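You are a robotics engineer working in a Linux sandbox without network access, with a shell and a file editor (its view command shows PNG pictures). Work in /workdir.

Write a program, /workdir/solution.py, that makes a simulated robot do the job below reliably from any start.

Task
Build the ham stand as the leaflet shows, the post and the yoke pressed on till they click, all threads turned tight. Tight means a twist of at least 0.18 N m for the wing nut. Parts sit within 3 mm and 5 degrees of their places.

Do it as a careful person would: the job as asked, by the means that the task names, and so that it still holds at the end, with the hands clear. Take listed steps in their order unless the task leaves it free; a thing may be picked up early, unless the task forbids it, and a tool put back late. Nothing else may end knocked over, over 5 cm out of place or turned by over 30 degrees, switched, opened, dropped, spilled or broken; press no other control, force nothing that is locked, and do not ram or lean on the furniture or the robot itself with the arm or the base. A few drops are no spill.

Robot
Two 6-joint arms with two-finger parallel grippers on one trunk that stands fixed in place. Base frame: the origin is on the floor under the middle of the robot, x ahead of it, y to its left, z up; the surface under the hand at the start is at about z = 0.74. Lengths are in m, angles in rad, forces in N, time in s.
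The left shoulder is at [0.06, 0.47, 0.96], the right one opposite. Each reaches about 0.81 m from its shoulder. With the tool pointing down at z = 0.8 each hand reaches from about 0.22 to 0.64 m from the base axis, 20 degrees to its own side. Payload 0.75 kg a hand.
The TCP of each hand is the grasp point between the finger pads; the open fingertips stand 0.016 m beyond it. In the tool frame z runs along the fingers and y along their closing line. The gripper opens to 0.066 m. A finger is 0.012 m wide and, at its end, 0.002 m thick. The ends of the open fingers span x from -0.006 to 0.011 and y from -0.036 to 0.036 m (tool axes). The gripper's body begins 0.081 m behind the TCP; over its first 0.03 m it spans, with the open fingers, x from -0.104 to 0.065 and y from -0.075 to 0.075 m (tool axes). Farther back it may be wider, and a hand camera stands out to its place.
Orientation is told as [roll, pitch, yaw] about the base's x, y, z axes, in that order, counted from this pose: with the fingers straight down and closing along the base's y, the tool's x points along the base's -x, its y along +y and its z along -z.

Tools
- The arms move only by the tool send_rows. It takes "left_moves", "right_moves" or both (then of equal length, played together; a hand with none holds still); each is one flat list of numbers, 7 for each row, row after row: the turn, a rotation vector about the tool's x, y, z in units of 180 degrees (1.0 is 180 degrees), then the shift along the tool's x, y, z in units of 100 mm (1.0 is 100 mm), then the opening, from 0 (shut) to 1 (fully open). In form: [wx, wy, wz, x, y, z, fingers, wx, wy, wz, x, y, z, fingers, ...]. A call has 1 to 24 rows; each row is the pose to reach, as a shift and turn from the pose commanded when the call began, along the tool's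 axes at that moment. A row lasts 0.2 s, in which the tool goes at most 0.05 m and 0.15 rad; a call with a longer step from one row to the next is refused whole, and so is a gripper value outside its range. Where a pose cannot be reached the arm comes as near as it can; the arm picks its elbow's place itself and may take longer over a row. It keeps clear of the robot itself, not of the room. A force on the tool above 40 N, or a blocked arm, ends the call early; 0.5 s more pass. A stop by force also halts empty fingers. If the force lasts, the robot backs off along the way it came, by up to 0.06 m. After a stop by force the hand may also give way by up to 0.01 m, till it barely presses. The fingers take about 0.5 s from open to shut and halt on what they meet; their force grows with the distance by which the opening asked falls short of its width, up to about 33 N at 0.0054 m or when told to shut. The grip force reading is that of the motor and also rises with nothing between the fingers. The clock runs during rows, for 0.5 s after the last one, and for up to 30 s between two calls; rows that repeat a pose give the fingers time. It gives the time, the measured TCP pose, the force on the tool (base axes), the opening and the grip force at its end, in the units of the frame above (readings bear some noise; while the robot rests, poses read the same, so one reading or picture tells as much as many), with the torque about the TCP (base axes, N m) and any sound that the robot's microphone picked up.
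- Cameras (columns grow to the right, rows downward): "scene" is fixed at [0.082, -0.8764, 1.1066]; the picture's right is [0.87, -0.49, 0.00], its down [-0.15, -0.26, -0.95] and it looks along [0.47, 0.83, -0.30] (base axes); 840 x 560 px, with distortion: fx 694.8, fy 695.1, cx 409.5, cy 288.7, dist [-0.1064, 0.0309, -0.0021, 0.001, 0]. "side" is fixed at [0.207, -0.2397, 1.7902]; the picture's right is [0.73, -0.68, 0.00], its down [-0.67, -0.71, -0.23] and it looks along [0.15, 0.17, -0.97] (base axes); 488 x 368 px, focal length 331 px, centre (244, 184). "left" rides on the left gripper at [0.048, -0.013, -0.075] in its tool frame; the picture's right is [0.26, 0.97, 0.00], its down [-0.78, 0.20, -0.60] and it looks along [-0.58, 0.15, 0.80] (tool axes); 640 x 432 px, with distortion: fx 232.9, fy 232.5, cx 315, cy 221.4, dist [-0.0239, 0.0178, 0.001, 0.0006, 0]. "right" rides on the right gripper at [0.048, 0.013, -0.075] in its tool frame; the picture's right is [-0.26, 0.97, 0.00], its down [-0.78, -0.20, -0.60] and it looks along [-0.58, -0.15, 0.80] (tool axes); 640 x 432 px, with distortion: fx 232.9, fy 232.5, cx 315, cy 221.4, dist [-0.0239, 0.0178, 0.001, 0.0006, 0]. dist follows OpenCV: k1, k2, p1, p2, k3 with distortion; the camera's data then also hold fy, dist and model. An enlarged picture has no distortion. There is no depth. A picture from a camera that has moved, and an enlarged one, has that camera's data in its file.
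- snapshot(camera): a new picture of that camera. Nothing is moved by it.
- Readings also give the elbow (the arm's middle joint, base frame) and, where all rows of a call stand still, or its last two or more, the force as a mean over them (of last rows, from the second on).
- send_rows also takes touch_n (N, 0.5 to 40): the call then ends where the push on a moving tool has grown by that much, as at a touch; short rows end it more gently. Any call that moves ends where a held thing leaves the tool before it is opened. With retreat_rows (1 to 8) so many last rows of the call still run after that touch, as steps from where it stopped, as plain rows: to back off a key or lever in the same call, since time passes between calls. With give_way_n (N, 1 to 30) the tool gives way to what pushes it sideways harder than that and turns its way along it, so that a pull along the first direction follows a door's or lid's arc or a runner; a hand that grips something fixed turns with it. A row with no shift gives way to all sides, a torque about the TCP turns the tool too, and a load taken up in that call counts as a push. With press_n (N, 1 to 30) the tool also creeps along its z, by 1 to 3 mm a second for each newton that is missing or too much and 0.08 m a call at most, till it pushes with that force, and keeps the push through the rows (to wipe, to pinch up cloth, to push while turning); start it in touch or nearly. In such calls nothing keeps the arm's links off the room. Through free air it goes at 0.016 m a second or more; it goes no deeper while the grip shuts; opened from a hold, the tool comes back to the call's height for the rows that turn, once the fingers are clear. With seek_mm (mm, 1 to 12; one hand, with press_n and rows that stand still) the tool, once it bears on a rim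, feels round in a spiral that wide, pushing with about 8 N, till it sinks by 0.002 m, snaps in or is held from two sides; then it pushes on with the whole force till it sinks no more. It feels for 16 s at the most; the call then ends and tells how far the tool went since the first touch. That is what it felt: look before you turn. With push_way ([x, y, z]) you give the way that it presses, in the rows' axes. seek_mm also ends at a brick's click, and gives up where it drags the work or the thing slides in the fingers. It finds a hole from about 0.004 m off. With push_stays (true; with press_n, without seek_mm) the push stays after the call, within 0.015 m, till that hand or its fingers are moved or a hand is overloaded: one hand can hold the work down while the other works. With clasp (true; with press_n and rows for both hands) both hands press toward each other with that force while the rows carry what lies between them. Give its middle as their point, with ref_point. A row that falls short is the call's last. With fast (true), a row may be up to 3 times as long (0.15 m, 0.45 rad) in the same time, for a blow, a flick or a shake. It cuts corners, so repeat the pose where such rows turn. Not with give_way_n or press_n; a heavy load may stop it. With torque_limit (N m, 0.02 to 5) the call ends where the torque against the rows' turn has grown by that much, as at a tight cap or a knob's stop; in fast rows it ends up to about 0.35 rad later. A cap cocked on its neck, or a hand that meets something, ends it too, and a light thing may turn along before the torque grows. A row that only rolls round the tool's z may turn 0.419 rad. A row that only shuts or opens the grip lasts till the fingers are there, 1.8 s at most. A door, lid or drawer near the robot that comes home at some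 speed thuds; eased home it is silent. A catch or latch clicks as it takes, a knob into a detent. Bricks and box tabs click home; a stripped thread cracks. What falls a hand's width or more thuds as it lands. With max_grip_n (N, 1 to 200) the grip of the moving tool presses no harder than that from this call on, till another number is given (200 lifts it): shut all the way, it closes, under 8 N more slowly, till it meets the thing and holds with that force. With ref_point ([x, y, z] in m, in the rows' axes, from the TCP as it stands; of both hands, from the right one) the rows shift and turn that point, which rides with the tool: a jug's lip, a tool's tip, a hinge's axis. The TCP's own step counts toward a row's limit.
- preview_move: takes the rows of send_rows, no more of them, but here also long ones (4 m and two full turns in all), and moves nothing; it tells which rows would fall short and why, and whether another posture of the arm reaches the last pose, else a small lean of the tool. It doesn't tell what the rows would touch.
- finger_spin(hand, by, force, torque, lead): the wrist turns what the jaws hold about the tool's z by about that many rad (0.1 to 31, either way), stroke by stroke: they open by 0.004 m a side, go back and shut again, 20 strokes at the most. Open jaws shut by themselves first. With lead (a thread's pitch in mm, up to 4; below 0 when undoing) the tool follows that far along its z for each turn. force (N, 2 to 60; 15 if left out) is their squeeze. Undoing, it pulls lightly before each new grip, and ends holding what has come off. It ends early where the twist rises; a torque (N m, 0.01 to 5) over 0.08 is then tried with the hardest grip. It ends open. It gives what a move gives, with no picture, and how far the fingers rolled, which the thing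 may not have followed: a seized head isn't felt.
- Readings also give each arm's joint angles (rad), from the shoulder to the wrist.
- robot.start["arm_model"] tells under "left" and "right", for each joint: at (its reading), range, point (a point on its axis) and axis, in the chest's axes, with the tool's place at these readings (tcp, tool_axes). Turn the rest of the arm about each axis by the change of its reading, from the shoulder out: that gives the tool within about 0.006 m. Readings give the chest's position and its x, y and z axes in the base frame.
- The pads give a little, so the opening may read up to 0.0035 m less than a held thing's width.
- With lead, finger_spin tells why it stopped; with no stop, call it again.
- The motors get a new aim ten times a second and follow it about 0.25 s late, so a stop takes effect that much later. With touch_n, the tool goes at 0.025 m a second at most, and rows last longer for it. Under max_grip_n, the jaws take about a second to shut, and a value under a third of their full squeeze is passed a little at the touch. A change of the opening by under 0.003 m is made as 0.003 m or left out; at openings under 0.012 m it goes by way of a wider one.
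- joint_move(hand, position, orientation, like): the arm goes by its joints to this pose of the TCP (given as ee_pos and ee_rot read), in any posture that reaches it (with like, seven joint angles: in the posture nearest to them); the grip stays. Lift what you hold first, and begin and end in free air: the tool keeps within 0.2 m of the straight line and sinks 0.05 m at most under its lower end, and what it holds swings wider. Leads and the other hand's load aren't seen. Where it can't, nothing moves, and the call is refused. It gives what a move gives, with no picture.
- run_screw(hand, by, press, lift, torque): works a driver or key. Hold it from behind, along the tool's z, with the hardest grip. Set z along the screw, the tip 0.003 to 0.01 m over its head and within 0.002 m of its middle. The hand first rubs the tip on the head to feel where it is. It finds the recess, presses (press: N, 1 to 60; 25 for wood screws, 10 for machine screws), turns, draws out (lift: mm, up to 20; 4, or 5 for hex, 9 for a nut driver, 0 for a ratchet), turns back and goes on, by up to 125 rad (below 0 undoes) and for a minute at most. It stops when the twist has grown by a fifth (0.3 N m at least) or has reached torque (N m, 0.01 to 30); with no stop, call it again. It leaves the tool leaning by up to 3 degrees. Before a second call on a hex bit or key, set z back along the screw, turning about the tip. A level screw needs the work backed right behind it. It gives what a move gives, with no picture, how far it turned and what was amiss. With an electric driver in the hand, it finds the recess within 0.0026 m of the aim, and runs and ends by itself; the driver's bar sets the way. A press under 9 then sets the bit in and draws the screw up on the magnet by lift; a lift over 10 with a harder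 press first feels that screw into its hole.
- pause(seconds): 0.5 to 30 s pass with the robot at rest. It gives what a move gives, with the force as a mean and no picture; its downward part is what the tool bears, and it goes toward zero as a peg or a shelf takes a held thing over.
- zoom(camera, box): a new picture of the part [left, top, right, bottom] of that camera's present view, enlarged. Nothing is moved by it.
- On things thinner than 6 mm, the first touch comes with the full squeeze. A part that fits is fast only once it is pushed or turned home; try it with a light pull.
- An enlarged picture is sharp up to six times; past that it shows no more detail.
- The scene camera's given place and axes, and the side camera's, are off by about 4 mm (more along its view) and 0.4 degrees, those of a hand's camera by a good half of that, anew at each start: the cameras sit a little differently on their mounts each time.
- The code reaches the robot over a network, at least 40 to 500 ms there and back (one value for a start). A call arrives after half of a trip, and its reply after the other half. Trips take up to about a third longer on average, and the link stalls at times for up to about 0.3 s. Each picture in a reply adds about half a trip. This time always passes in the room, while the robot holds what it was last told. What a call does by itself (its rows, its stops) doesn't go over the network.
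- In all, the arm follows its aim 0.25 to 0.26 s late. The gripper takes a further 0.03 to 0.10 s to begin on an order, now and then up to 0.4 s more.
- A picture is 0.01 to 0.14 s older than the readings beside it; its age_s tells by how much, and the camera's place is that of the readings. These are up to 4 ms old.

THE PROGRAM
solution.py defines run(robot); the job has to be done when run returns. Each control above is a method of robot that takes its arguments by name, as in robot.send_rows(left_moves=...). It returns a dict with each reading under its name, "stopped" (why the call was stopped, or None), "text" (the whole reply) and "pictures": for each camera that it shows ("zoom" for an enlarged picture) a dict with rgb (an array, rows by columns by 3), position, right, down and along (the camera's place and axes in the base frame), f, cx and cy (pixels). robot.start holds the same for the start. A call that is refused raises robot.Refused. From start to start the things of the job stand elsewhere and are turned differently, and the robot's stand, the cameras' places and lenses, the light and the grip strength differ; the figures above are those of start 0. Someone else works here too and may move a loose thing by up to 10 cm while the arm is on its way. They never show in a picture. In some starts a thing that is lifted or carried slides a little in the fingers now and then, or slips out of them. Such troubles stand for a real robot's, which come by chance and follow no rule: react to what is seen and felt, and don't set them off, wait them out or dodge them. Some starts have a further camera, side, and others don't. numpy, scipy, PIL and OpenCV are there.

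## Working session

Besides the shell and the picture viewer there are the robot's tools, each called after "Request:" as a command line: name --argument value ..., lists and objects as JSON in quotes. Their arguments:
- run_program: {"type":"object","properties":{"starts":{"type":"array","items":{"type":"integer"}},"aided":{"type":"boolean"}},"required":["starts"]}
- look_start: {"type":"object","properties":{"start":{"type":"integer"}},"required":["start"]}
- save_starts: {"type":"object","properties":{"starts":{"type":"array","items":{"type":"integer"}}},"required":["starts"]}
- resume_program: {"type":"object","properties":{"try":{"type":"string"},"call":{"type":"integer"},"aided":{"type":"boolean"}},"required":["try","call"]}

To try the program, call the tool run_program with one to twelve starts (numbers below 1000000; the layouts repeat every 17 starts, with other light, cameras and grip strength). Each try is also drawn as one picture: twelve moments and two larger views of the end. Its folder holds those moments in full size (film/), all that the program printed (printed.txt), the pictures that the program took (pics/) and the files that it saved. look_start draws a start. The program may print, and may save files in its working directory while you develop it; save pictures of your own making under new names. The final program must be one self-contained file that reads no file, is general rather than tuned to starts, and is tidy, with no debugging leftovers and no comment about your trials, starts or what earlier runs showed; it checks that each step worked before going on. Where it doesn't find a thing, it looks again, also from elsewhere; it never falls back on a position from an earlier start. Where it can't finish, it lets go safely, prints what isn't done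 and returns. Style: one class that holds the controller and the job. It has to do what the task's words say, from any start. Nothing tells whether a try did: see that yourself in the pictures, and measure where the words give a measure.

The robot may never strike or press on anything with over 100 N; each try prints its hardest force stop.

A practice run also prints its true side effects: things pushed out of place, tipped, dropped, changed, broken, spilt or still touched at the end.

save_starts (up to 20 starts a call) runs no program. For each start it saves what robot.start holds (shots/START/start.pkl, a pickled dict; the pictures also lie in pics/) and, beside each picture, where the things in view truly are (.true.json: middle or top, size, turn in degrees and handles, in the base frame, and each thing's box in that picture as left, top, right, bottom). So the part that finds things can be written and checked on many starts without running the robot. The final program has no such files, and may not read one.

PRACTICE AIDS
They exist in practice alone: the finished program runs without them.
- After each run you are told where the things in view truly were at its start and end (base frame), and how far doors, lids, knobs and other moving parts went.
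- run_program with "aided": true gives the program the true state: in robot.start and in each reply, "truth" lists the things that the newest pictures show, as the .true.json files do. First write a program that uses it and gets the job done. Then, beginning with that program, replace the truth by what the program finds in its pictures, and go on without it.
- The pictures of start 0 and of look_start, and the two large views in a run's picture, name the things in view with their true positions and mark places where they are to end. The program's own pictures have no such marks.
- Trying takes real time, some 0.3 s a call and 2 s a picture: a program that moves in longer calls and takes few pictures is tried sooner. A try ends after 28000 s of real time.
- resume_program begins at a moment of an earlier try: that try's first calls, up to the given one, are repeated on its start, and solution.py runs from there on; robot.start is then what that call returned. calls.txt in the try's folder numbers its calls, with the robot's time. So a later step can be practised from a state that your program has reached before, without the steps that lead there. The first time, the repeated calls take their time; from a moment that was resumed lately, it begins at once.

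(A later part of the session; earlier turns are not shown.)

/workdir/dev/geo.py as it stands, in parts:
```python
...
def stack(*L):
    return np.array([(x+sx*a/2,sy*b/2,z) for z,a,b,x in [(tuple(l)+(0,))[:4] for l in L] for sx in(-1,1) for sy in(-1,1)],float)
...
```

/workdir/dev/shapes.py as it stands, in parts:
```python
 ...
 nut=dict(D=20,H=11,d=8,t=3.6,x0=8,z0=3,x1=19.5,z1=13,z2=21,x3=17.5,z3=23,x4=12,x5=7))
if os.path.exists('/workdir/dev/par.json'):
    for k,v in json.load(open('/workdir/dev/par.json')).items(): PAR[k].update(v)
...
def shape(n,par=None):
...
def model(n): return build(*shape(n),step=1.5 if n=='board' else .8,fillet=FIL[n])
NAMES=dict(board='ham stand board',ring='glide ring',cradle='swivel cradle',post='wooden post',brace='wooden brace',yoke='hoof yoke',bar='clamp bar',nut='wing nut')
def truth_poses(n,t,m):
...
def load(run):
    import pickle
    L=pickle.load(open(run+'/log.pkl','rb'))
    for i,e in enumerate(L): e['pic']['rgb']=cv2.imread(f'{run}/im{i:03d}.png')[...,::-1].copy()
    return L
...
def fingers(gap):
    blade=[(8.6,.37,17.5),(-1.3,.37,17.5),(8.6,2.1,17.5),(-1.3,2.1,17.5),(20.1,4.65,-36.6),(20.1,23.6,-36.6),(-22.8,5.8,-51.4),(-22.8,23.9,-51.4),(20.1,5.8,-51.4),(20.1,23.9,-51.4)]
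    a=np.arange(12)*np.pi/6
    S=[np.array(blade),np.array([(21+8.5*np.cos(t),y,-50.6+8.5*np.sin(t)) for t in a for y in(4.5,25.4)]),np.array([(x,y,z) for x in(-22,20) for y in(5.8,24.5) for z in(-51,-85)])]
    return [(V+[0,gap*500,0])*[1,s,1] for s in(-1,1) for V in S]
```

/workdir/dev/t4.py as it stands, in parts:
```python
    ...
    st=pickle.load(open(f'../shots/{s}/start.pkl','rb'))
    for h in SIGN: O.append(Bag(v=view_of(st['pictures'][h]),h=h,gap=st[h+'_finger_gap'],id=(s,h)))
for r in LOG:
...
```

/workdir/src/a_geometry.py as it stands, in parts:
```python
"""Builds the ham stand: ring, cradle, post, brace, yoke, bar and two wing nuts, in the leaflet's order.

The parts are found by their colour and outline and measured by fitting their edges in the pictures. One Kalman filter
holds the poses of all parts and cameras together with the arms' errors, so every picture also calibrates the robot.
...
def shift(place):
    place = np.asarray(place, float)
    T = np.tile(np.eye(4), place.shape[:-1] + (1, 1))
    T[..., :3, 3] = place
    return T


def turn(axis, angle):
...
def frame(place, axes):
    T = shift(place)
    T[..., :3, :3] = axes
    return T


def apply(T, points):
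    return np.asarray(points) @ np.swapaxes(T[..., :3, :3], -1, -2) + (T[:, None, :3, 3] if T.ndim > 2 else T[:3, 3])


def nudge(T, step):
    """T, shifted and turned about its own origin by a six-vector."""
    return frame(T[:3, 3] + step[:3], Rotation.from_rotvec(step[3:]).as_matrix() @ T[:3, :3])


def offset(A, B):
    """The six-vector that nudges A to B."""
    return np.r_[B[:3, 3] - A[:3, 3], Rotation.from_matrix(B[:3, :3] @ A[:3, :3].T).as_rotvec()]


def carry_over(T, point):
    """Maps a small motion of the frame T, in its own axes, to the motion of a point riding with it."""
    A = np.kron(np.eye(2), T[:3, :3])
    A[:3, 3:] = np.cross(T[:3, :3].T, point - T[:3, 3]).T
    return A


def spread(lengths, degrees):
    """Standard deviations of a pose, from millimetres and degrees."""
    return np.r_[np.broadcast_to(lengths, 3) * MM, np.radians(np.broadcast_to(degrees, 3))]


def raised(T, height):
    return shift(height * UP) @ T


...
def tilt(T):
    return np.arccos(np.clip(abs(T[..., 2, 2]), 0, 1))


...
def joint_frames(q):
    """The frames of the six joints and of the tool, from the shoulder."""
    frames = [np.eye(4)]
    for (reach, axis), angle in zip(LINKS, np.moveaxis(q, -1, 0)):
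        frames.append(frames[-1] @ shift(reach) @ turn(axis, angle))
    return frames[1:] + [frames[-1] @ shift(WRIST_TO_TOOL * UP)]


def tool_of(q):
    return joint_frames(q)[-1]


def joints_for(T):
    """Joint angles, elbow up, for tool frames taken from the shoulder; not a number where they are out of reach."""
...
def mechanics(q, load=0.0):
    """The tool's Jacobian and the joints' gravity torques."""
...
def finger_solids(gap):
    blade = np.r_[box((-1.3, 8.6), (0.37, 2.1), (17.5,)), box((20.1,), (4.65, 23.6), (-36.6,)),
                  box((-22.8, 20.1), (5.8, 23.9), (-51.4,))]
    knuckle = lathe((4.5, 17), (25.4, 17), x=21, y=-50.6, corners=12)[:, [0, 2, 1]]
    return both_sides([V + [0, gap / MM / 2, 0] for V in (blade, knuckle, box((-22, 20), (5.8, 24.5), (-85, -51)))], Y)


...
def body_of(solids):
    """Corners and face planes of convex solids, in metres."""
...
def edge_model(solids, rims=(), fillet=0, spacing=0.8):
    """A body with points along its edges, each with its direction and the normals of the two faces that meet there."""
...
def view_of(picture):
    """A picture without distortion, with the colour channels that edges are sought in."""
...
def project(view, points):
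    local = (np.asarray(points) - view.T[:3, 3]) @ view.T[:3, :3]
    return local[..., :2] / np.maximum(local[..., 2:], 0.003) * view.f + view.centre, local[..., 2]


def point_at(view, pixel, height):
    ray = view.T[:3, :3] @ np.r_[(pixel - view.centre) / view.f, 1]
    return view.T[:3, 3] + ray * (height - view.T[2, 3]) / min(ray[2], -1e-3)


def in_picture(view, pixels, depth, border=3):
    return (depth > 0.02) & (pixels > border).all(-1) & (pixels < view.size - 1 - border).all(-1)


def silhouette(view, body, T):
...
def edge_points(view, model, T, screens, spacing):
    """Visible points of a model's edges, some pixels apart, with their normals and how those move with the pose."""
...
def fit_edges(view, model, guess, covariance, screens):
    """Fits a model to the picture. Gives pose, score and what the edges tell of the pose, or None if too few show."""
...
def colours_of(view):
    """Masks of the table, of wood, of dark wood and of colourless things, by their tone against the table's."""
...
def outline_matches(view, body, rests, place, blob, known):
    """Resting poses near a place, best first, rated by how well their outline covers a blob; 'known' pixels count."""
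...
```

```bash
cd /workdir/src; cat > c_state.py <<'E'


# ---------------------------------------------------------------- the controller

SEEN, SURE = 0.42, 0.7
ON_SUPPORT = spread((1, 1, 0.001), (0.001, 0.001, 1.5))
ANY_WAY = spread(1, 2)


class HamStand:
    """The robot's picture of the scene, its moves and the job."""

    def __init__(self, robot):
        self.robot = robot
        self.nodes, self.P, self.cameras = [], np.zeros((0, 0)), {}
        self.arms = [self.add_arm(name) for name in SIDES]
        for name in ('side', 'scene'):
            if name in robot.start['pictures']:
                self.add_camera(name, None, spread((3, 3, 6), 0.35))
        self.things = [self.add_thing(kind) for kind in [*SHAPES, 'nut']]
        self.board = self.things[0]
        self.unknown = np.ones(VOXELS.shape[:3], bool)

    # ------------------------------------------------------------ a tree of frames under one Kalman filter

    def add_node(self, name, parent, T, deviations, **more):
        first = len(self.P)
        self.P = np.pad(self.P, (0, len(deviations)))
        self.P[first:, first:] = np.diag(np.square(deviations))
        node = Bag(name=name, parent=parent, T=T, at=slice(first, len(self.P)), basis=np.eye(6), errors=None, **more)
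        self.nodes.append(node)
        return node

    def add_arm(self, name):
        """An arm's errors are, for each joint, an offset, a sag under torque and a part that wanders with posture."""
        shoulder = shift(np.add(self.robot.start['chest position'], (0.06, 0.47 * SIDES[name], 0)))
        base = self.add_node(name + ' shoulder', None, shoulder, spread(2, 0.3))
        deviations = np.r_[np.radians([1.2, 1.2, 1.2, 3.5, 1.2, 3.5]), np.radians([0, 0.15, 0.3, 0.4, 0.4, 0]), WANDER]
        arm = self.add_node(name, base, np.eye(4), deviations, shoulder=shoulder, held=None, command=None, opening=1.0,
                            way=np.zeros(6, int), bias=np.zeros((3, 6)), gap=self.robot.start[name + '_finger_gap'])
        arm.errors, arm.q = np.zeros(18), self.joints_in(self.robot.start, arm)
        arm.tool = self.add_node(name + ' tool', arm, np.eye(4), spread(1.5, 0.5))
        self.refresh(arm)
        arm.camera = self.add_camera(name, arm, spread(2.2, 0.25))
        return arm

    def add_camera(self, name, arm, deviations):
        lens = view_of(self.robot.start['pictures'][name])
        T = inv(arm.shoulder @ tool_of(arm.q)) @ lens.T if arm else lens.T
        self.cameras[name] = self.add_node(name, arm.tool if arm else None, T, deviations, lens=lens)
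        return self.cameras[name]

    def add_thing(self, kind):
        return self.add_node(kind, None, np.eye(4), ANY_WAY, model=edge_model(*SHAPES[kind]), found=False, seat=None,
                             slack=ON_SUPPORT)

    @staticmethod
    def joints_in(reply, arm):
        axes = Rotation.from_euler('xyz', reply[arm.name + '_ee_rot']).as_matrix()
        return joints_for(inv(arm.shoulder) @ frame(reply[arm.name + '_ee_pos'], axes) @ DOWN)

    @staticmethod
    def load_of(arm):
        return PARTS[arm.held.name].mass if arm.held else 0.0

    def refresh(self, arm):
        torque = mechanics(arm.q, self.load_of(arm))[1]
        weights = np.c_[np.eye(6), np.diag(torque), np.eye(6)]
        arm.slip = weights @ arm.errors
        arm.T = tool_of(arm.q + arm.slip)
        arm.basis = np.kron(np.eye(2), arm.T[:3, :3].T) @ mechanics(arm.q + arm.slip)[0] @ weights

    def note(self, reply):
        """Takes in the readings of a reply."""
        self.reply = reply
        for arm in self.arms:
            q = self.joints_in(reply, arm)
            moved = abs(q - arm.q)
            kept, wander = np.exp(-moved.sum() / 1.5), np.arange(arm.at.stop - 6, arm.at.stop)
            arm.errors[12:] *= kept
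            self.P[wander] *= kept
            self.P[:, wander] *= kept
            self.P[wander, wander] += (1 - kept ** 2) * WANDER ** 2 + 0.2 * np.minimum(moved, 0.0015) ** 2
            arm.q, arm.gap = q, reply[arm.name + '_finger_gap']
            self.refresh(arm)
        return reply

    def pose(self, node):
        return self.pose(node.parent) @ node.T if node.parent else node.T

    def sensitivity(self, node, viewer, point):
        """How a point of a node moves, as another node sees it, with the filter's state."""
        A = np.zeros((6, len(self.P)))
        for link, sign in ((node, 1), (viewer, -1)):
            while link:
                A[:, link.at] += sign * carry_over(self.pose(link), point) @ link.basis
                link = link.parent
        return A

    def update(self, A, fit):
        """Takes in a fit; as the filter is linear, no single one may shrink the uncertainty more than tenfold."""
        PA = self.P @ A.T
        gain = PA @ inv(np.eye(6) + 1.01 * fit.information @ A @ PA)
        change = gain @ fit.pull
        self.P -= gain @ fit.information @ PA.T
        self.P = (self.P + self.P.T) / 2
        for node in self.nodes:
            if node.errors is None:
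                node.T = node.T @ nudge(np.eye(4), change[node.at])
            else:
                node.errors += change[node.at]
                self.refresh(node)

    def loosen(self, thing, deviations):
        """Grants that a thing may have moved about its middle; the deviations are in the base's axes."""
        T = self.pose(thing)
        A = inv(carry_over(T, apply(T, thing.model.centre))) * deviations
        self.P[thing.at, thing.at] += A @ A.T

    def put(self, thing, parent, T, slack, amount):
        """Notes that a thing now is at T, on the table, on another thing or in a hand, and which ways it can move."""
        thing.parent, thing.T = parent, inv(self.pose(parent)) @ T if parent else T
        thing.found, thing.slack = True, slack
        self.P[thing.at], self.P[:, thing.at] = 0, 0
        self.loosen(thing, amount * slack + spread(0.1, 0.1))

    # ------------------------------------------------------------ looking

    def take(self, camera, points=None):
        """A whole picture, or an enlarged one around some points."""
        if points is None:
            picture = self.note(self.robot.snapshot(camera=camera.name))['pictures'][camera.name]
        else:
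            lens = camera.lens
            lens.T = self.pose(camera)
            pixels = project(lens, points)[0].clip(0, lens.size)
            size = lens.size * np.clip(((np.ptp(pixels, axis=0) * 1.15 + 24) / lens.size).max(), 1 / 6, 1)
            corner = np.clip((pixels.min(0) + pixels.max(0) - size) / 2, 0, lens.size - size)
            reply = self.robot.zoom(camera=camera.name, box=[int(v) for v in (*corner, *(corner + size))])
            picture = self.note(reply)['pictures']['zoom']
        view = view_of(picture)
        view.camera, view.T, view.colours = camera, self.pose(camera), None
        return view

    def corners(self, *things):
        return np.concatenate([apply(self.pose(thing), thing.model.corners) for thing in things])

    def screens(self, view, but=None):
        """What may stand in the way of a view, each as body, pose and margin."""
        screens = [(thing.model, self.pose(thing), -0.3 * MM) for thing in self.things if thing.found and thing is not but]
        for arm in self.arms:
            T, own = self.pose(arm.tool), view.camera is arm.camera
            screens.append((body_of(finger_solids(arm.gap)), T, (0.8 if own else 4) * MM))
            if not own:
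                forearm = self.pose(arm.parent) @ joint_frames(arm.q + arm.slip)[2]
                screens += [(PALM_BODY, T, 8 * MM), (FOREARM_BODY, forearm, 10 * MM)]
        return screens

    def measure(self, view, thing):
        """Fits a thing where it is expected, or else near by. Gives the score, or None if it is out of sight."""
        T, screens = self.pose(thing), self.screens(view, thing)
        A = self.sensitivity(thing, view.camera, T[:3, 3])
        covariance = A @ self.P @ A.T + np.diag(spread(0.05, 0.05) ** 2)
        fit = fit_edges(view, thing.model, T, covariance, screens)
        if fit and fit.score < SURE:
            moves = carry_over(shift(apply(T, thing.model.centre)), T[:3, 3]) * 5 * thing.slack
            moved = fit_edges(view, thing.model, T, covariance + moves @ moves.T, screens)
            if moved and moved.score > max(SEEN + 0.05, fit.score + 0.08) and moved.count > 0.7 * fit.count:
                self.loosen(thing, 5 * thing.slack)
                fit = moved
        if fit and fit.score > SEEN:
            self.update(A, fit)
            view.T = self.pose(view.camera)
        return fit and fit.score

    def measure_fingers(self, arm):
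        """Finds how the camera sits on the hand from the outline of the open fingers."""
        blades = edge_model(finger_solids(arm.gap)[::3])
        blades.crease[:] = False
        for _ in range(2):
            view, T = self.take(arm.camera, apply(self.pose(arm.tool), box((-8, 25), (-45, 45), (-20, 20)) * MM)), None
            T = self.pose(arm.tool)
            A = self.sensitivity(arm.tool, arm.camera, T[:3, 3])
            fit = fit_edges(view, blades, T, A @ self.P @ A.T, [])
            if fit and fit.score > SEEN:
                self.update(A, fit)

    def blobs_like(self, view, thing):
        """Unexplained patches of a thing's colour and size, each with the best resting poses for its outline."""
        view.colours = view.colours or colours_of(view)
        known = np.ones(view.size[::-1], bool)
        for body, T, _ in self.screens(view, thing):
            if body is not self.board.model:
                known &= cv2.dilate(silhouette(view, body, T), np.ones((5, 5))) == 0
        part, board = PARTS[thing.name], np.zeros_like(known)
        if self.board.found and thing is not self.board:
            board = cv2.dilate(silhouette(view, self.board.model, self.pose(self.board)), np.ones((3, 3))) > 0
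        mask = known & np.where(board, view.colours[part.colour] & (part.colour != 'wood'),
                                view.colours['plain' if part.colour == 'plain' else 'wood'])
        count, labels, stats, centres = cv2.connectedComponentsWithStats(
            cv2.morphologyEx(np.uint8(mask), cv2.MORPH_OPEN, np.ones((3, 3))))
        blobs = []
        for k in range(1, count):
            level = BOARD_TOP if board[labels == k].mean() > 0.7 else TABLE
            place = point_at(view, centres[k], level + 0.012)
            share = stats[k, cv2.CC_STAT_AREA] * (project(view, place)[1] / view.f / MM) ** 2 / part.area
            if 0.2 < place[0] < 0.78 and abs(place[1]) < 0.6 and 0.2 < share < 3:
                rests = [(raised(T, level), period) for T, period in part.rests]
                blobs.append(outline_matches(view, thing.model, rests, place, labels == k, known))
        return sorted((matches for matches in blobs if matches[0][0] > 0.5), key=lambda matches: -matches[0][0])

    def search(self, view, thing):
        """Seeks a missing thing in a whole picture and checks the likely places in enlarged ones."""
        for matches in self.blobs_like(view, thing)[:3]:
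            guesses = []
            for rating, T in matches:
                if rating > matches[0][0] - 0.15 and all(norm(offset(T, other)[3:]) > 0.3 for other in guesses):
                    guesses.append(T)
            near = self.take(view.camera, apply(guesses[0], thing.model.corners))
            fits = [(self.try_guess(near, thing, T), T) for T in guesses[:5]]
            fit, T = max(fits, key=lambda pair: pair[0].score if pair[0] else 0)
            if fit and fit.score > PARTS[thing.name].proof:
                on_board = apply(T, thing.model.corners)[:, 2].min() > TABLE + 0.012
                self.put(thing, self.board if on_board else None, T, ON_SUPPORT, 20)
                self.update(self.sensitivity(thing, view.camera, T[:3, 3]), fit)
                view.T = near.T = self.pose(view.camera)
                self.measure(near, thing)
                return True
        return False

    def try_guess(self, view, thing, T):
        """Fits a thing from a resting pose whose outline roughly agrees with the picture."""
        screens = self.screens(view, thing)
        points = edge_points(view, thing.model, T, screens, 5)
        if len(points.J) < 10:
            return None
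        A = self.sensitivity(None, view.camera, T[:3, 3])
        J = points.J * (points.depth / view.f / (0.06 * thing.model.radius + 1.5 * MM))[:, None]
        prior = inv(A @ self.P @ A.T + np.diag((20 * ON_SUPPORT + spread(0.3, 0.2)) ** 2)) + J.T @ J / len(J)
        return fit_edges(view, thing.model, T, inv(prior), screens)

    def review(self, camera):
        """Takes a whole picture: checks the known things, seeks the missing ones and notes where the table is free."""
        view = self.take(camera)
        scores = [(thing, self.measure(view, thing)) for thing in self.things if thing.found]
        for thing in self.things:
            if not thing.found and (self.board.found or thing is self.board):
                self.search(view, thing)
        view.T = self.pose(camera)
        free = np.uint8((view.colours or colours_of(view))['table'])
        for thing in self.things:
            if thing.found and camera.parent:
                free |= cv2.dilate(silhouette(view, thing.model, self.pose(thing)), np.ones((5, 5)))
        pixels, depth = project(view, VOXELS)
        inside = in_picture(view, pixels, depth)
        self.unknown[inside] &= free[tuple(np.rint(pixels[inside]).astype(int).T[::-1])] == 0
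        return scores
E
cat > b_parts.py <<'E'


# ---------------------------------------------------------------- the parts and the space around them

def resting(kind, *turns):
    """Poses of a part on a level face at height nought, each with the degrees after which its outline repeats."""
    corners = np.concatenate(SHAPES[kind][0]) * MM
    return [(raised(R, -apply(R, corners)[:, 2].min()), period) for R, period in turns]


UPRIGHT, X_UP, Y_UP, Y_DOWN = np.eye(4), turn(Y, -np.pi / 2), turn(X, np.pi / 2), turn(X, -np.pi / 2)
BOARD_TOP = TABLE + 24.2 * MM

# Colour, area seen from above, mass, the score that proves a find, and how a part can lie.
PARTS = {
    'board': Bag(colour='wood', area=60000, mass=0, proof=0.55, rests=resting('board', (UPRIGHT, 360))),
    'ring': Bag(colour='plain', area=1400, mass=0.02, proof=0.55, rests=resting('ring', (UPRIGHT, 10))),
    'cradle': Bag(colour='plain', area=4400, mass=0.1, proof=0.55, rests=resting('cradle', (UPRIGHT, 180))),
    'post': Bag(colour='dark', area=8500, mass=0.17, proof=0.55, rests=resting('post', (X_UP, 360))),
    'brace': Bag(colour='dark', area=4000, mass=0.06, proof=0.55, rests=resting('brace', (Y_UP, 360), (Y_DOWN, 360))),
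    'yoke': Bag(colour='wood', area=4000, mass=0.1, proof=0.55, rests=resting('yoke', (X_UP, 360), (UPRIGHT, 180))),
    'bar': Bag(colour='plain', area=3000, mass=0.05, proof=0.55, rests=resting('bar', (UPRIGHT, 180))),
    'nut': Bag(colour='plain', area=500, mass=0.03, proof=0.55, rests=resting('nut', (UPRIGHT, 180))),
}

PALM_BODY, FOREARM_BODY = body_of(PALM), body_of(FOREARM)
WANDER = np.array([1.5, 1.5, 2, 3, 3, 3]) * 1e-3
MAP_CORNER, CELL = np.array([0.1, -0.72]), 2 * MM
LEVELS = np.array([0, 12, 24, 40, 65, 100, 150, 220]) * MM
VOXELS = np.stack(np.meshgrid(MAP_CORNER[0] + 2 * CELL * np.arange(200), MAP_CORNER[1] + 2 * CELL * np.arange(360),
                              TABLE + LEVELS, indexing='ij'), -1).astype(np.float32)
E
cat > d_motion.py <<'E'

    # ------------------------------------------------------------ moving

    def joints_at(self, arm, T):
        """The joint readings at which the tool truly is at T."""
        return joints_for(inv(self.pose(arm.parent)) @ T @ inv(arm.tool.T)) - arm.slip

    def lead(self, arm, q, way):
        """How far the command must lie ahead of joints that are to move a given way (-1, 0 or 1) to q."""
        torque = mechanics(q, self.load_of(arm))[1]
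        return way * (STICTION + STICTION_UNDER_LOAD * abs(torque)) - SAG * torque + np.choose(way + 1, arm.bias)

    def anchor(self, arm):
        """Makes the commanded pose known by commanding, in free air, the pose that the arm is in."""
        arm.bias[:] = 0
        command = arm.q + self.lead(arm, arm.q, np.zeros(6, int))
        T = arm.shoulder @ tool_of(command)
        self.note(self.robot.joint_move(hand=arm.name, position=T[:3, 3].tolist(),
                                        orientation=Rotation.from_matrix((T @ DOWN)[:3, :3]).as_euler('xyz').tolist()))
        arm.command = command

    def send(self, tracks, **options):
        """Plays joint commands, given for each arm as rows of six angles and an opening. Gives why it stopped early."""
        dense = [[np.r_[arm.command, arm.opening]] for arm, _ in tracks]
        for goals in zip(*(rows for _, rows in tracks)):
            count = 1
            for rows, goal in zip(dense, goals):
                T = tool_of(np.linspace(rows[-1], goal, 7)[:, :6])
                steps = inv(T[:-1]) @ T[1:]
                turns = Rotation.from_matrix(steps[:, :3, :3]).magnitude()
                pace = 6 * max(norm(steps[:, :3, 3], axis=1).max() / 0.042, turns.max() / 0.125)
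                count = max(count, int(pace / (3 if np.array_equal(rows[-1][:5], goal[:5]) else 1)) + 1)
            for rows, goal in zip(dense, goals):
                rows.extend(np.linspace(rows[-1], goal, count + 1)[1:])
        for first in range(1, len(dense[0]), 24):
            moves = {}
            for (arm, _), rows in zip(tracks, dense):
                rows = np.array(rows[first:first + 24])
                steps = inv(tool_of(arm.command)) @ tool_of(rows[:, :6])
                turns = Rotation.from_matrix(steps[:, :3, :3]).as_rotvec() / np.pi
                moves[arm.name + '_moves'] = np.c_[turns, 10 * steps[:, :3, 3], rows[:, 6].clip(0, 1)].ravel().tolist()
                arm.command, arm.opening = rows[-1, :6], rows[-1, 6]
            if self.note(self.robot.send_rows(**moves, **options))['stopped']:
                return self.reply['stopped']
        return None

    def follow(self, *paths, opening=None, free=True):
        """Leads arms through joint readings, ahead of sag and friction, and then relaxes them so they don't creep."""
        tracks, ends = [], []
        for arm, path in paths:
            commands, q, way = [], arm.q, np.zeros(6, int)
            for goal in path:
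                way = np.where(abs(goal - q) > 0.0004, np.sign(goal - q), way).astype(int)
                commands += [] if commands else [q + self.lead(arm, q, way)]
                commands.append(goal + self.lead(arm, goal, way))
                q = goal
            ends.append((commands[-1], way))
            commands += [commands[-1]] * 3 + [q + self.lead(arm, q, 0 * way)]
            tracks.append((arm, np.c_[commands, np.full(len(commands), arm.opening if opening is None else opening)]))
        stopped = self.send(tracks)
        if stopped:
            raise RuntimeError(f'a move was stopped: {stopped}')
        for (arm, _), (command, way) in zip(paths, ends):
            if free:
                missing = (command - arm.q - self.lead(arm, arm.q, way)) * abs(way)
                arm.bias[way + 1, np.arange(6)] += missing.clip(-0.008, 0.008)
                arm.bias[1] = (arm.bias[0] + arm.bias[2]) / 2
            arm.way = np.where(way, way, arm.way)
E
cat > /workdir/dev/mk.py <<'E'
import glob
open('/workdir/dev/main.py','w').write(''.join(open(f).read() for f in sorted(glob.glob('/workdir/src/?_*.py'))))
E
cat > /workdir/dev/wrap.py <<'E'
"""dev wrapper: logs, overlays, checkpoints"""
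import sys,time,pickle,glob,os,traceback
import main
from main import *
np.set_printoptions(linewidth=200,suppress=True,precision=2)
TRUE=dict(board='ham stand board',ring='glide ring',cradle='swivel cradle',post='wooden post',brace='wooden brace',yoke='hoof yoke',bar='clamp bar',nut='wing nut')
class Spy:
    def __init__(s,r): s.r=r; s.start=r.start; s.Refused=r.Refused; s.n=0; s.log=None
    def __getattr__(s,k):
        f=getattr(s.r,k)
        def g(**a):
            r=f(**a); s.n+=1; s.last=r
            if r.get('stopped') or r.get('sound') or 'click' in r['text']: s.log('  !!',k,r.get('stopped'),r.get('sound'),r['text'][:300].replace('\n',' '))
            return r
        return g
class Dev(HamStand):
    def __init__(s,robot):
        s.f=open('log.txt','w',buffering=1); s.t0=time.time(); s.np_=0; s.view=None; s.reply=robot.start
        spy=Spy(robot); spy.log=s.log; super().__init__(spy)
        ff=main.fit_edges
        def fe(view,model,guess,cov,screens):
            r=ff(view,model,guess,cov,screens)
            if r: r.guess=guess; r.cov=cov
            s.fits.append((model,r,screens,guess)); return r
        main.fit_edges=fe; s.fits=[]
    def log(s,*a): print('[%d %.0fs r%.0f]'%(s.robot.n,s.reply['clock'],time.time()-s.t0),*a,file=s.f)
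    def flush(s):
        v=s.view
        if v is not None:
            im=((v.rgb[...,::-1]/255.)**.7*255).astype(np.uint8).copy()
            for pix,col in v.marks:
                for u in pix: cv2.circle(im,tuple(np.rint(u*16).astype(int)),11,col,-1,cv2.LINE_AA,4)
            cv2.putText(im,'%d %s %s'%(v.id,v.camera.name,' '.join(v.notes)),(3,14),0,.45,(0,0,0),3); cv2.putText(im,'%d %s %s'%(v.id,v.camera.name,' '.join(v.notes)),(3,14),0,.45,(0,255,255),1)
            cv2.imwrite('v%03d.jpg'%v.id,im,[1,88])
    def take(s,camera,points=None):
        v=super().take(camera,points); v.id=s.robot.n; v.marks=[]; v.notes=[]; s.view=v; s.flush(); return v
    def mark(s,view,model,T,screens,col,note):
        view.marks.append((edge_points(view,model,T,screens,4).pixels,col)); view.notes.append(note); s.view=view; s.flush()
    def update(s,A,fit):
        C=A@s.P@A.T; g=fit.pull; H=fit.information
        try: s.m2=g@np.linalg.lstsq(H+H@C@H,g,rcond=1e-12)[0]
        except Exception: s.m2=-1
        s.used=fit; super().update(A,fit)
    def measure(s,view,thing):
        s.fits=[]; s.used=None; r=super().measure(view,thing)
        if r is not None:
            f=s.used or s.fits[0][1]; d=offset(f.guess,f.T); d[:3]=apply(f.T,thing.model.centre)-apply(f.guess,thing.model.centre)
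            s.log('   v%d %s %s'%(view.id,view.camera.name,thing.name),' '.join('%.2f'%x[1].score for x in s.fits if x[1]),'n',f.count,'d',(d*np.r_[[1e3]*3,[57.3]*3]).round(1),'m2 %.0f'%s.m2 if s.used else 'REJ','MOVED' if len(s.fits)>1 and s.used is s.fits[1][1] else '')
            s.mark(view,thing.model,s.pose(thing),s.screens(view,thing),(255,0,255) if s.used else (0,0,255),'%s %.2f'%(thing.name,r))
        return r
    def measure_fingers(s,arm):
        s.fits=[]; T=arm.camera.T.copy(); super().measure_fingers(arm)
        s.log('fingers',[f[1] and round(f[1].score,2) for f in s.fits],offset(T,arm.camera.T)*1e3)
        s.mark(s.view,s.fits[-1][0],s.pose(arm.tool),[],(255,0,255),'fingers')
    def try_guess(s,view,thing,T):
        f=super().try_guess(view,thing,T); s.log('   guess v%d'%view.id,thing.name,T[:2,3],f and (round(f.score,2),f.count)); return f
    def blobs_like(s,view,thing):
        b=super().blobs_like(view,thing); s.log('  blobs v%d'%view.id,thing.name,[(round(float(m[0][0]),2),m[0][1][:2,3].round(2).tolist()) for m in b]); return b
    def follow(s,*paths,**k):
        super().follow(*paths,**k)
        for arm,p in paths: s.log('  follow',arm.name,'miss',((arm.q-p[-1])*1e3).round(1),'mm',((tool_of(arm.q)-tool_of(p[-1]))[:3,3]*1e3).round(1),'F',s.reply[arm.name+'_force'])
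    def report(s):
        for t in s.things:
            T=s.pose(t); s.log('thing',t.name,t.found,(apply(T,t.model.centre)*1e3).round(1),'yaw %.1f'%np.degrees(np.arctan2(T[1,0],T[0,0])),'tilt %.1f'%np.degrees(tilt(T)))
        for a in s.arms: s.log('arm',a.name,np.degrees(a.errors[:12]),'base',offset(a.shoulder,a.parent.T)*1e3,'tool',offset(np.eye(4),a.tool.T)*1e3)
    def save(s,tag=''):
        d={k:v for k,v in s.__dict__.items() if k not in('robot','f','t0','view','fits','reply','used')}
        pickle.dump(d,open('state_%09.2f.pkl'%s.reply['clock'],'wb')); s.log('SAVED',tag,'state_%09.2f.pkl'%s.reply['clock'])
    def restore(s,folder):
        f=min(glob.glob(f'/workdir/runs/{folder}/state_*.pkl'),key=lambda f:abs(float(f[-13:-4])-s.robot.start['clock']))
        s.__dict__.update(pickle.load(open(f,'rb'))); s.log('restored',f)
E
cat > /workdir/dev/sheet.py <<'E'
import sys,cv2,glob,numpy as np
run=glob.glob('/workdir/runs/'+sys.argv[1]+'*')[0]; cols=int(sys.argv[2]); W=int(sys.argv[3]); ims=[]
for a in sys.argv[4:]:
    lo,hi=(list(map(int,a.split('-')))*2)[:2]
    for k in range(lo,hi+1):
        im=cv2.imread(f'{run}/v{k:03d}.jpg') if glob.glob(f'{run}/v{k:03d}.jpg') else None
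        if im is not None: ims.append(cv2.resize(im,(W,W*27//40),interpolation=cv2.INTER_AREA))
ims+=[0*ims[0]]*(-len(ims)%cols)
cv2.imwrite('/workdir/pics/a.png',np.vstack([np.hstack(ims[k:k+cols]) for k in range(0,len(ims),cols)]))
E
cat > /workdir/solution.py <<'E'
import sys; sys.path.insert(0,'/workdir/dev')
from wrap import *
def run(robot):
    s=Dev(robot)
    def P(arm,x,y,z,yaw,lean,roll):
        k=SIDES[arm.name]; return shift((x,k*y,z))@turn(Z,-k*yaw)@turn(Y,-lean)@turn(X,k*roll)@DOWN
    try:
        for a in s.arms: s.anchor(a)
        s.follow(*[(a,[s.joints_at(a,P(a,.3,.42,1.03,0,0,0))]) for a in s.arms])
        for c in('side','scene'):
            if c=='scene': s.review(s.cameras[c])
        for a in s.arms:
            for k,p in enumerate([(.34,.2,1.02,.2,0,0),(.5,.32,.98,-.1,.3,0),(.42,.05,.98,.9,.4,0),(.48,.15,.93,-.3,.3,-.4),(.3,.42,1.03,0,0,0)]):
                s.follow((a,[s.joints_at(a,P(a,*p))]))
                if k==0: s.measure_fingers(a)
                s.review(a.camera)
        s.review(s.cameras['scene'])
    except Exception: traceback.print_exc(file=sys.stdout)
    s.report(); s.save()
E
cd /workdir/dev; python3 mk.py; python3 - <<'E'
import pickle,os
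os.chdir('/tmp')
import sys; sys.path.insert(0,'/workdir/dev')
from wrap import *
st=pickle.load(open('/workdir/shots/3/start.pkl','rb'))
class R:
    start=st; Refused=KeyError
    def snapshot(s,camera): return st
    def zoom(s,camera,box):
        v=view_of(st['pictures'][camera]); l,t,r,b=box; k=v.size[0]/(r-l); p=dict(st['pictures'][camera]); p.pop('dist',0)
        p.update(rgb=cv2.resize(v.rgb[t:b,l:r],None,fx=k,fy=k,interpolation=cv2.INTER_CUBIC),f=v.f*k,cx=(p['cx']-l)*k,cy=(p['cy']-t)*k); return {**st,'pictures':{'zoom':p}}
s=Dev(R())
for c in ('scene','side'): s.review(s.cameras[c])
for a in s.arms: s.measure_fingers(a); s.review(a.camera)
s.report()
def P(arm,x,y,z,yaw,lean,roll):
    k=SIDES[arm.name]; return shift((x,k*y,z))@turn(Z,-k*yaw)@turn(Y,-lean)@turn(X,k*roll)@DOWN
for p in [(.34,.2,1.02,.2,0,0),(.5,.32,.98,-.1,.3,0),(.42,.05,.98,.9,.4,0),(.48,.15,.93,-.3,.3,-.4),(.3,.42,1.03,0,0,0)]: print([s.joints_at(a,P(a,*p)) for a in s.arms])
E
cut -c1-200 /tmp/log.txt | head -70
```

```text
[array([-0.76,  0.1 ,  1.57, -0.01,  1.45, -0.58]), array([ 0.78,  0.12,  1.56, -0.07,  1.47,  0.48])]
[array([-0.38,  0.2 ,  1.59,  0.15,  1.06, -0.56]), array([ 0.4 ,  0.22,  1.59, -0.22,  1.08,  0.46])]
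[array([-0.85,  0.42,  1.29, -0.03,  1.01,  0.04]), array([ 0.87,  0.44,  1.28, -0.05,  1.03, -0.14])]
[array([-0.64,  0.34,  1.62, -0.01,  0.67, -0.9 ]), array([ 0.66,  0.36,  1.62, -0.06,  0.68,  0.79])]
[array([-0.2 , -0.37,  2.04, -0.01,  1.46, -0.22]), array([ 0.22, -0.36,  2.04, -0.07,  1.47,  0.12])]
[1 0s r1]   blobs v1 board [(0.97, [0.61, -0.07]), (0.64, [0.21, -0.34])]
[2 0s r1]    guess v2 board [ 0.61 -0.07] (np.float64(0.56), 1023)
[2 0s r1]    guess v2 board [ 0.61 -0.07] (np.float64(0.65), 1045)
[2 0s r2]    v2 scene board 0.65 0.65 n 1045 d [-0.   0.1  0.   0.   0.   0. ] m2 0 
[2 0s r2]   blobs v1 ring [(0.96, [0.3, 0.11]), (0.87, [0.52, -0.47]), (0.58, [0.62, -0.38]), (0.52, [0.39, 0.29])]
[3 0s r2]    guess v3 ring [0.3  0.11] (np.float64(0.21), 220)
[4 0s r2]    guess v4 ring [ 0.52 -0.47] (np.float64(0.12), 112)
[5 0s r2]    guess v5 ring [ 0.62 -0.38] (np.float64(0.08), 256)
[5 0s r2]   blobs v1 cradle [(0.78, [0.39, 0.25]), (0.76, [0.62, -0.39]), (0.51, [0.3, 0.09])]
[6 0s r2]    guess v6 cradle [0.39 0.25] (np.float64(0.18), 613)
[6 0s r2]    guess v6 cradle [0.39 0.25] (np.float64(0.18), 613)
[6 0s r2]    guess v6 cradle [0.39 0.26] (np.float64(0.18), 612)
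[6 0s r3]    guess v6 cradle [0.39 0.25] (np.float64(0.06), 638)
[7 0s r3]    guess v7 cradle [ 0.62 -0.39] (np.float64(0.11), 877)
[7 0s r3]    guess v7 cradle [ 0.61 -0.39] (np.float64(0.13), 837)
[7 0s r3]    guess v7 cradle [ 0.62 -0.39] (np.float64(0.08), 880)
[7 0s r3]    guess v7 cradle [ 0.6  -0.39] (np.float64(0.1), 835)
[7 0s r3]    guess v7 cradle [ 0.63 -0.39] (np.float64(0.06), 851)
[8 0s r4]    guess v8 cradle [0.3  0.09] (np.float64(0.04), 769)
[8 0s r4]    guess v8 cradle [0.3  0.09] (np.float64(0.06), 710)
[8 0s r4]    guess v8 cradle [0.3  0.09] (np.float64(0.05), 688)
[8 0s r4]    guess v8 cradle [0.3  0.09] (np.float64(0.05), 803)
[8 0s r4]    guess v8 cradle [0.3  0.09] (np.float64(0.09), 635)
[8 0s r5]   blobs v1 post [(0.73, [0.47, -0.52]), (0.73, [0.44, -0.15]), (0.59, [0.4, 0.18]), (0.58, [0.19, -0.21])]
[9 0s r5]    guess v9 post [ 0.47 -0.52] (np.float64(0.34), 374)
[9 0s r5]    guess v9 post [ 0.59 -0.5 ] (np.float64(0.33), 376)
[9 0s r5]    guess v9 post [ 0.48 -0.55] (np.float64(0.34), 375)
[9 0s r5]    guess v9 post [ 0.56 -0.48] (np.float64(0.24), 342)
[9 0s r5]    guess v9 post [ 0.59 -0.6 ] (np.float64(0.3), 283)
[10 0s r5]    guess v10 post [ 0.44 -0.15] (np.float64(0.08), 868)
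[10 0s r5]    guess v10 post [ 0.43 -0.28] (np.float64(0.09), 907)
[10 0s r5]    guess v10 post [ 0.45 -0.13] (np.float64(0.08), 827)
[10 0s r6]    guess v10 post [ 0.44 -0.29] (np.float64(0.06), 1004)
[10 0s r6]    guess v10 post [ 0.4  -0.16] (np.float64(0.08), 981)
[11 0s r6]    guess v11 post [0.4  0.18] (np.float64(0.06), 959)
[11 0s r6]    guess v11 post [0.45 0.05] (np.float64(0.06), 1015)
[11 0s r6]    guess v11 post [0.5  0.17] (np.float64(0.06), 928)
[11 0s r6]    guess v11 post [0.45 0.08] (np.float64(0.06), 985)
[11 0s r7]    guess v11 post [0.42 0.05] (np.float64(0.07), 791)
[11 0s r8]   blobs v1 brace [(0.89, [0.41, 0.14]), (0.88, [0.6, -0.49]), (0.63, [0.44, -0.28])]
[12 0s r8]    guess v12 brace [0.41 0.14] (np.float64(0.33), 510)
[12 0s r8]    guess v12 brace [0.41 0.14] (np.float64(0.22), 564)
[12 0s r8]    guess v12 brace [0.46 0.1 ] (np.float64(0.14), 587)
[12 0s r8]    guess v12 brace [0.45 0.09] (np.float64(0.13), 538)
[12 0s r8]    guess v12 brace [0.4  0.12] (np.float64(0.34), 511)
[13 0s r8]    guess v13 brace [ 0.6  -0.49] (np.float64(0.16), 435)
[13 0s r8]    guess v13 brace [ 0.61 -0.49] (np.float64(0.17), 384)
[13 0s r8]    guess v13 brace [ 0.61 -0.5 ] (np.float64(0.13), 423)
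[13 0s r8]    guess v13 brace [ 0.6 -0.5] (np.float64(0.13), 467)
[13 0s r8]    guess v13 brace [ 0.57 -0.47] (np.float64(0.17), 285)
[14 0s r9]    guess v14 brace [ 0.44 -0.28] (np.float64(0.08), 701)
[14 0s r9]    guess v14 brace [ 0.45 -0.27] (np.float64(0.09), 609)
[14 0s r9]    guess v14 brace [ 0.45 -0.27] (np.float64(0.07), 688)
[14 0s r9]    guess v14 brace [ 0.4  -0.24] (np.float64(0.08), 662)
[14 0s r9]    guess v14 brace [ 0.4  -0.23] (np.float64(0.05), 655)
[14 0s r10]   blobs v1 yoke [(0.83, [0.55, -0.48]), (0.75, [0.4, -0.26]), (0.7, [0.4, 0.1])]
[15 0s r10]    guess v15 yoke [ 0.55 -0.48] (np.float64(0.17), 318)
[15 0s r10]    guess v15 yoke [ 0.6  -0.52] (np.float64(0.11), 533)
[15 0s r10]    guess v15 yoke [ 0.54 -0.48] (np.float64(0.18), 319)
[15 0s r10]    guess v15 yoke [ 0.6  -0.51] (np.float64(0.15), 319)
[15 0s r10]    guess v15 yoke [ 0.6 -0.5] (np.float64(0.15), 269)
[16 0s r11]    guess v16 yoke [ 0.4  -0.26] (np.float64(0.2), 1200)
[16 0s r11]    guess v16 yoke [ 0.42 -0.27] (np.float64(0.08), 995)
[16 0s r11]    guess v16 yoke [ 0.39 -0.24] (np.float64(0.13), 1108)
[16 0s r11]    guess v16 yoke [ 0.42 -0.27] (np.float64(0.06), 965)
[16 0s r11]    guess v16 yoke [ 0.41 -0.27] (np.float64(0.2), 1200)
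[17 0s r12]    guess v17 yoke [0.4 0.1] (np.float64(0.12), 1063)
[17 0s r12]    guess v17 yoke [0.46 0.09] (np.float64(0.13), 996)
[17 0s r12]    guess v17 yoke [0.41 0.1 ] (np.float64(0.12), 1062)
[17 0s r12]    guess v17 yoke [0.44 0.09] (np.float64(0.1), 1071)
```

```bash
cd /workdir; python3 - <<'E'
s=open('solution.py').read()
s=s.replace("""        for c in('side','scene'):
            if c=='scene': s.review(s.cameras[c])
""","""        s.search(s.take(s.cameras['scene']),s.board)
""")
open('solution.py','w').write(s)
E
```

```text
(no output)
```

Request:
run_program --starts '[3]'

```text
start 3: the program crashed; ended at 5 s after 4 calls; force stops 0; side effects: none; picture: runs/008_start3/film.png
truly, at the start (base frame, m): ham stand board middle [0.612, -0.068, 0.764], turned -90.0 degrees; glide ring middle [0.316, 0.121, 0.744], turned -98.0 degrees; swivel cradle middle [0.403, 0.264, 0.76], turned -103.0 degrees; wooden brace middle [0.446, 0.131, 0.749], turned -102.0 degrees; clamp bar middle [0.637, -0.352, 0.747], turned 165.0 degrees; wooden post middle [0.455, -0.111, 0.754], turned 80.0 degrees; hoof yoke middle [0.434, -0.242, 0.756], turned 27.0 degrees; wing nut middle [0.59, 0.185, 0.751], turned 39.0 degrees; wing nut middle [0.505, 0.35, 0.751], turned -102.0 degrees; sealing ring middle [0.425, -0.49, 0.76], turned 90.0 degrees; folded blue t-shirt middle [0.45, 0.525, 0.771], turned -89.0 degrees; star disc middle [0.51, -0.49, 0.761], turned 90.0 degrees; folded white t-shirt middle [0.46, 0.529, 0.75], turned -91.0 degrees; disc board middle [0.51, -0.49, 0.749], turned -90.0 degrees
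truly, at the end (base frame, m): ham stand board middle [0.612, -0.068, 0.764], turned -90.0 degrees; glide ring middle [0.316, 0.121, 0.744], turned -98.0 degrees; swivel cradle middle [0.403, 0.264, 0.76], turned -103.0 degrees; wooden brace middle [0.446, 0.131, 0.749], turned -102.0 degrees; clamp bar middle [0.637, -0.352, 0.747], turned 165.0 degrees; wooden post middle [0.455, -0.111, 0.754], turned 80.0 degrees; hoof yoke middle [0.434, -0.242, 0.756], turned 27.0 degrees; wing nut middle [0.59, 0.185, 0.751], turned 39.0 degrees; wing nut middle [0.505, 0.35, 0.751], turned -102.0 degrees; sealing ring middle [0.425, -0.49, 0.76], turned 90.0 degrees; folded blue t-shirt middle [0.45, 0.525, 0.771], turned -89.0 degrees; folded white t-shirt middle [0.46, 0.529, 0.75], turned -91.0 degrees; star disc middle [0.51, -0.49, 0.761], turned 90.0 degrees; disc board middle [0.51, -0.49, 0.749], turned -90.0 degrees; handle knob middle [0.415, -0.62, 0.749], turned 90.0 degrees; ribbon disc middle [0.595, -0.49, 0.761], turned 90.0 degrees
Traceback (most recent call last):
  File "solution.py", line 10, in run
    s.search(s.take(s.cameras['scene']),s.board)
             ~~~~~~^^^^^^^^^^^^^^^^^^^^
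  File "/workdir/dev/wrap.py", line 36, in take
    v=super().take(camera,points); v.id=s.robot.n; v.marks=[]; v.notes=[]; s.view=v; s.flush(); return v
  File "/workdir/dev/main.py", line 606, in take
    picture = self.note(self.robot.snapshot(camera=camera.name))['pictures'][camera.name]
              ~~~~~~~~~^^^^^^^^^^^^^^^^^^^^^^^^^^^^^^^^^^^^^^^^^
  File "/workdir/dev/main.py", line 551, in note
    q = self.joints_in(reply, arm)
  File "/workdir/dev/main.py", line 533, in joints_in
    axes = Rotation.from_euler('xyz', reply[arm.name + '_ee_rot']).as_matrix()
                                      ~~~~~^^^^^^^^^^^^^^^^^^^^^^
KeyError: 'left_ee_rot'
Traceback (most recent call last):
  File "solution.py", line 18, in run
    s.report(); s.save()
    ~~~~~~~~^^
  File "/workdir/dev/wrap.py", line 64, in report
    T=s.pose(t); s.log('thing',t.name,t.found,(apply(T,t.model.centre)*1e3).round(1),'yaw %.1f'%np.degrees(np.arctan2(T[1,0],T[0,0])),'tilt %.1f'%np.degrees(tilt(T)))
                 ~~~~~^^^^^^^^^^^^^^^^^^^^^^^^^^^^^^^^^^^^^^^^^^^^^^^^^^^^^^^^^^^^^^^^^^^^^^^^^^^^^^^^^^^^^^^^^^^^^^^^^^^^^^^^^^^^^^^^^^^^^^^^^^^^^^^^^^^^^^^^^^^^^^^^
  File "/workdir/dev/wrap.py", line 26, in log
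    def log(s,*a): print('[%d %.0fs r%.0f]'%(s.robot.n,s.reply['clock'],time.time()-s.t0),*a,file=s.f)
                                                       ~~~~~~~^^^^^^^^^
KeyError: 'clock'
```

```bash
cd /workdir; python3 - <<'E'
s=open('src/c_state.py').read()
a=s.index('    def note(self, reply):'); b=s.index('    def pose(self, node):')
s=s[:a]+'''    def sense(self, arm, q):
        """Takes in new joint readings; the wandering errors are the less certain the farther the joints went."""
        moved = abs(q - arm.q)
        kept, wander = np.exp(-moved.sum() / 1.5), np.arange(arm.at.stop - 6, arm.at.stop)
        arm.errors[12:] *= kept
        self.P[wander] *= kept
        self.P[:, wander] *= kept
        self.P[wander, wander] += (1 - kept ** 2) * WANDER ** 2 + 0.2 * np.minimum(moved, 0.0015) ** 2
        arm.q = q
        self.refresh(arm)

    def note(self, reply):
        self.reply = reply
        for arm in self.arms:
            arm.gap = reply[arm.name + '_finger_gap']
            self.sense(arm, self.joints_in(reply, arm))
        return reply

'''+s[b:]
s=s.replace("""        self.cameras[name] = self.add_node(name, arm.tool if arm else None, T, deviations, lens=lens)""","""        self.cameras[name] = self.add_node(name, arm.tool if arm else None, T, deviations, lens=lens, mount=T, arm=arm)""")
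s=s.replace("self.note(self.robot.snapshot(camera=camera.name))['pictures']","self.robot.snapshot(camera=camera.name)['pictures']")
s=s.replace("""            reply = self.robot.zoom(camera=camera.name, box=[int(v) for v in (*corner, *(corner + size))])
            picture = self.note(reply)['pictures']['zoom']
        view = view_of(picture)
""","""            part = [int(v) for v in (*corner, *(corner + size))]
            picture = self.robot.zoom(camera=camera.name, box=part)['pictures']['zoom']
        view = view_of(picture)
        if camera.arm:
            self.sense(camera.arm, joints_for(inv(camera.arm.shoulder) @ view.T @ inv(camera.mount)))
""")
s=s.replace("thing.found and camera.parent:","thing.found and camera.arm:")
s=s.replace("""            view, T = self.take(arm.camera, apply(self.pose(arm.tool), box((-8, 25), (-45, 45), (-20, 20)) * MM)), None
""","""            view = self.take(arm.camera, apply(self.pose(arm.tool), box((-8, 25), (-45, 45), (-20, 20)) * MM))
""")
open('src/c_state.py','w').write(s)
s=open('dev/wrap.py').read()
s=s.replace("'click' in r['text']","'click' in r.get('text','')")
open('dev/wrap.py','w').write(s)
E
python3 dev/mk.py
```

```text
(no output)
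```

Request:
run_program --starts '[3]'

```text
start 3: the program ran to its end; ended at 78 s after 87 calls; force stops 0; side effects: none; picture: runs/009_start3/film.png
truly, at the start (base frame, m): ham stand board middle [0.612, -0.068, 0.764], turned -90.0 degrees; glide ring middle [0.316, 0.121, 0.744], turned -98.0 degrees; swivel cradle middle [0.403, 0.264, 0.76], turned -103.0 degrees; wooden brace middle [0.446, 0.131, 0.749], turned -102.0 degrees; clamp bar middle [0.637, -0.352, 0.747], turned 165.0 degrees; wooden post middle [0.455, -0.111, 0.754], turned 80.0 degrees; hoof yoke middle [0.434, -0.242, 0.756], turned 27.0 degrees; wing nut middle [0.59, 0.185, 0.751], turned 39.0 degrees; wing nut middle [0.505, 0.35, 0.751], turned -102.0 degrees; sealing ring middle [0.425, -0.49, 0.76], turned 90.0 degrees; folded blue t-shirt middle [0.45, 0.525, 0.771], turned -89.0 degrees; star disc middle [0.51, -0.49, 0.761], turned 90.0 degrees; folded white t-shirt middle [0.46, 0.529, 0.75], turned -91.0 degrees; disc board middle [0.51, -0.49, 0.749], turned -90.0 degrees
truly, at the end (base frame, m): ham stand board middle [0.612, -0.068, 0.764], turned -90.0 degrees; glide ring middle [0.316, 0.121, 0.744], turned -98.0 degrees; swivel cradle middle [0.403, 0.264, 0.76], turned -103.0 degrees; wooden brace middle [0.446, 0.131, 0.749], turned -102.0 degrees; clamp bar middle [0.637, -0.352, 0.747], turned 165.0 degrees; wooden post middle [0.455, -0.111, 0.754], turned 80.0 degrees; hoof yoke middle [0.434, -0.242, 0.756], turned 27.0 degrees; wing nut middle [0.59, 0.185, 0.751], turned 39.0 degrees; wing nut middle [0.505, 0.35, 0.751], turned -102.0 degrees; sealing ring middle [0.425, -0.49, 0.76], turned 90.0 degrees; folded blue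 t-shirt middle [0.45, 0.525, 0.771], turned -89.0 degrees; folded white t-shirt middle [0.46, 0.529, 0.75], turned -91.0 degrees; star disc middle [0.51, -0.49, 0.761], turned 90.0 degrees; disc board middle [0.51, -0.49, 0.749], turned -90.0 degrees; handle knob middle [0.415, -0.62, 0.749], turned 90.0 degrees; ribbon disc middle [0.595, -0.49, 0.761], turned 90.0 degrees
```

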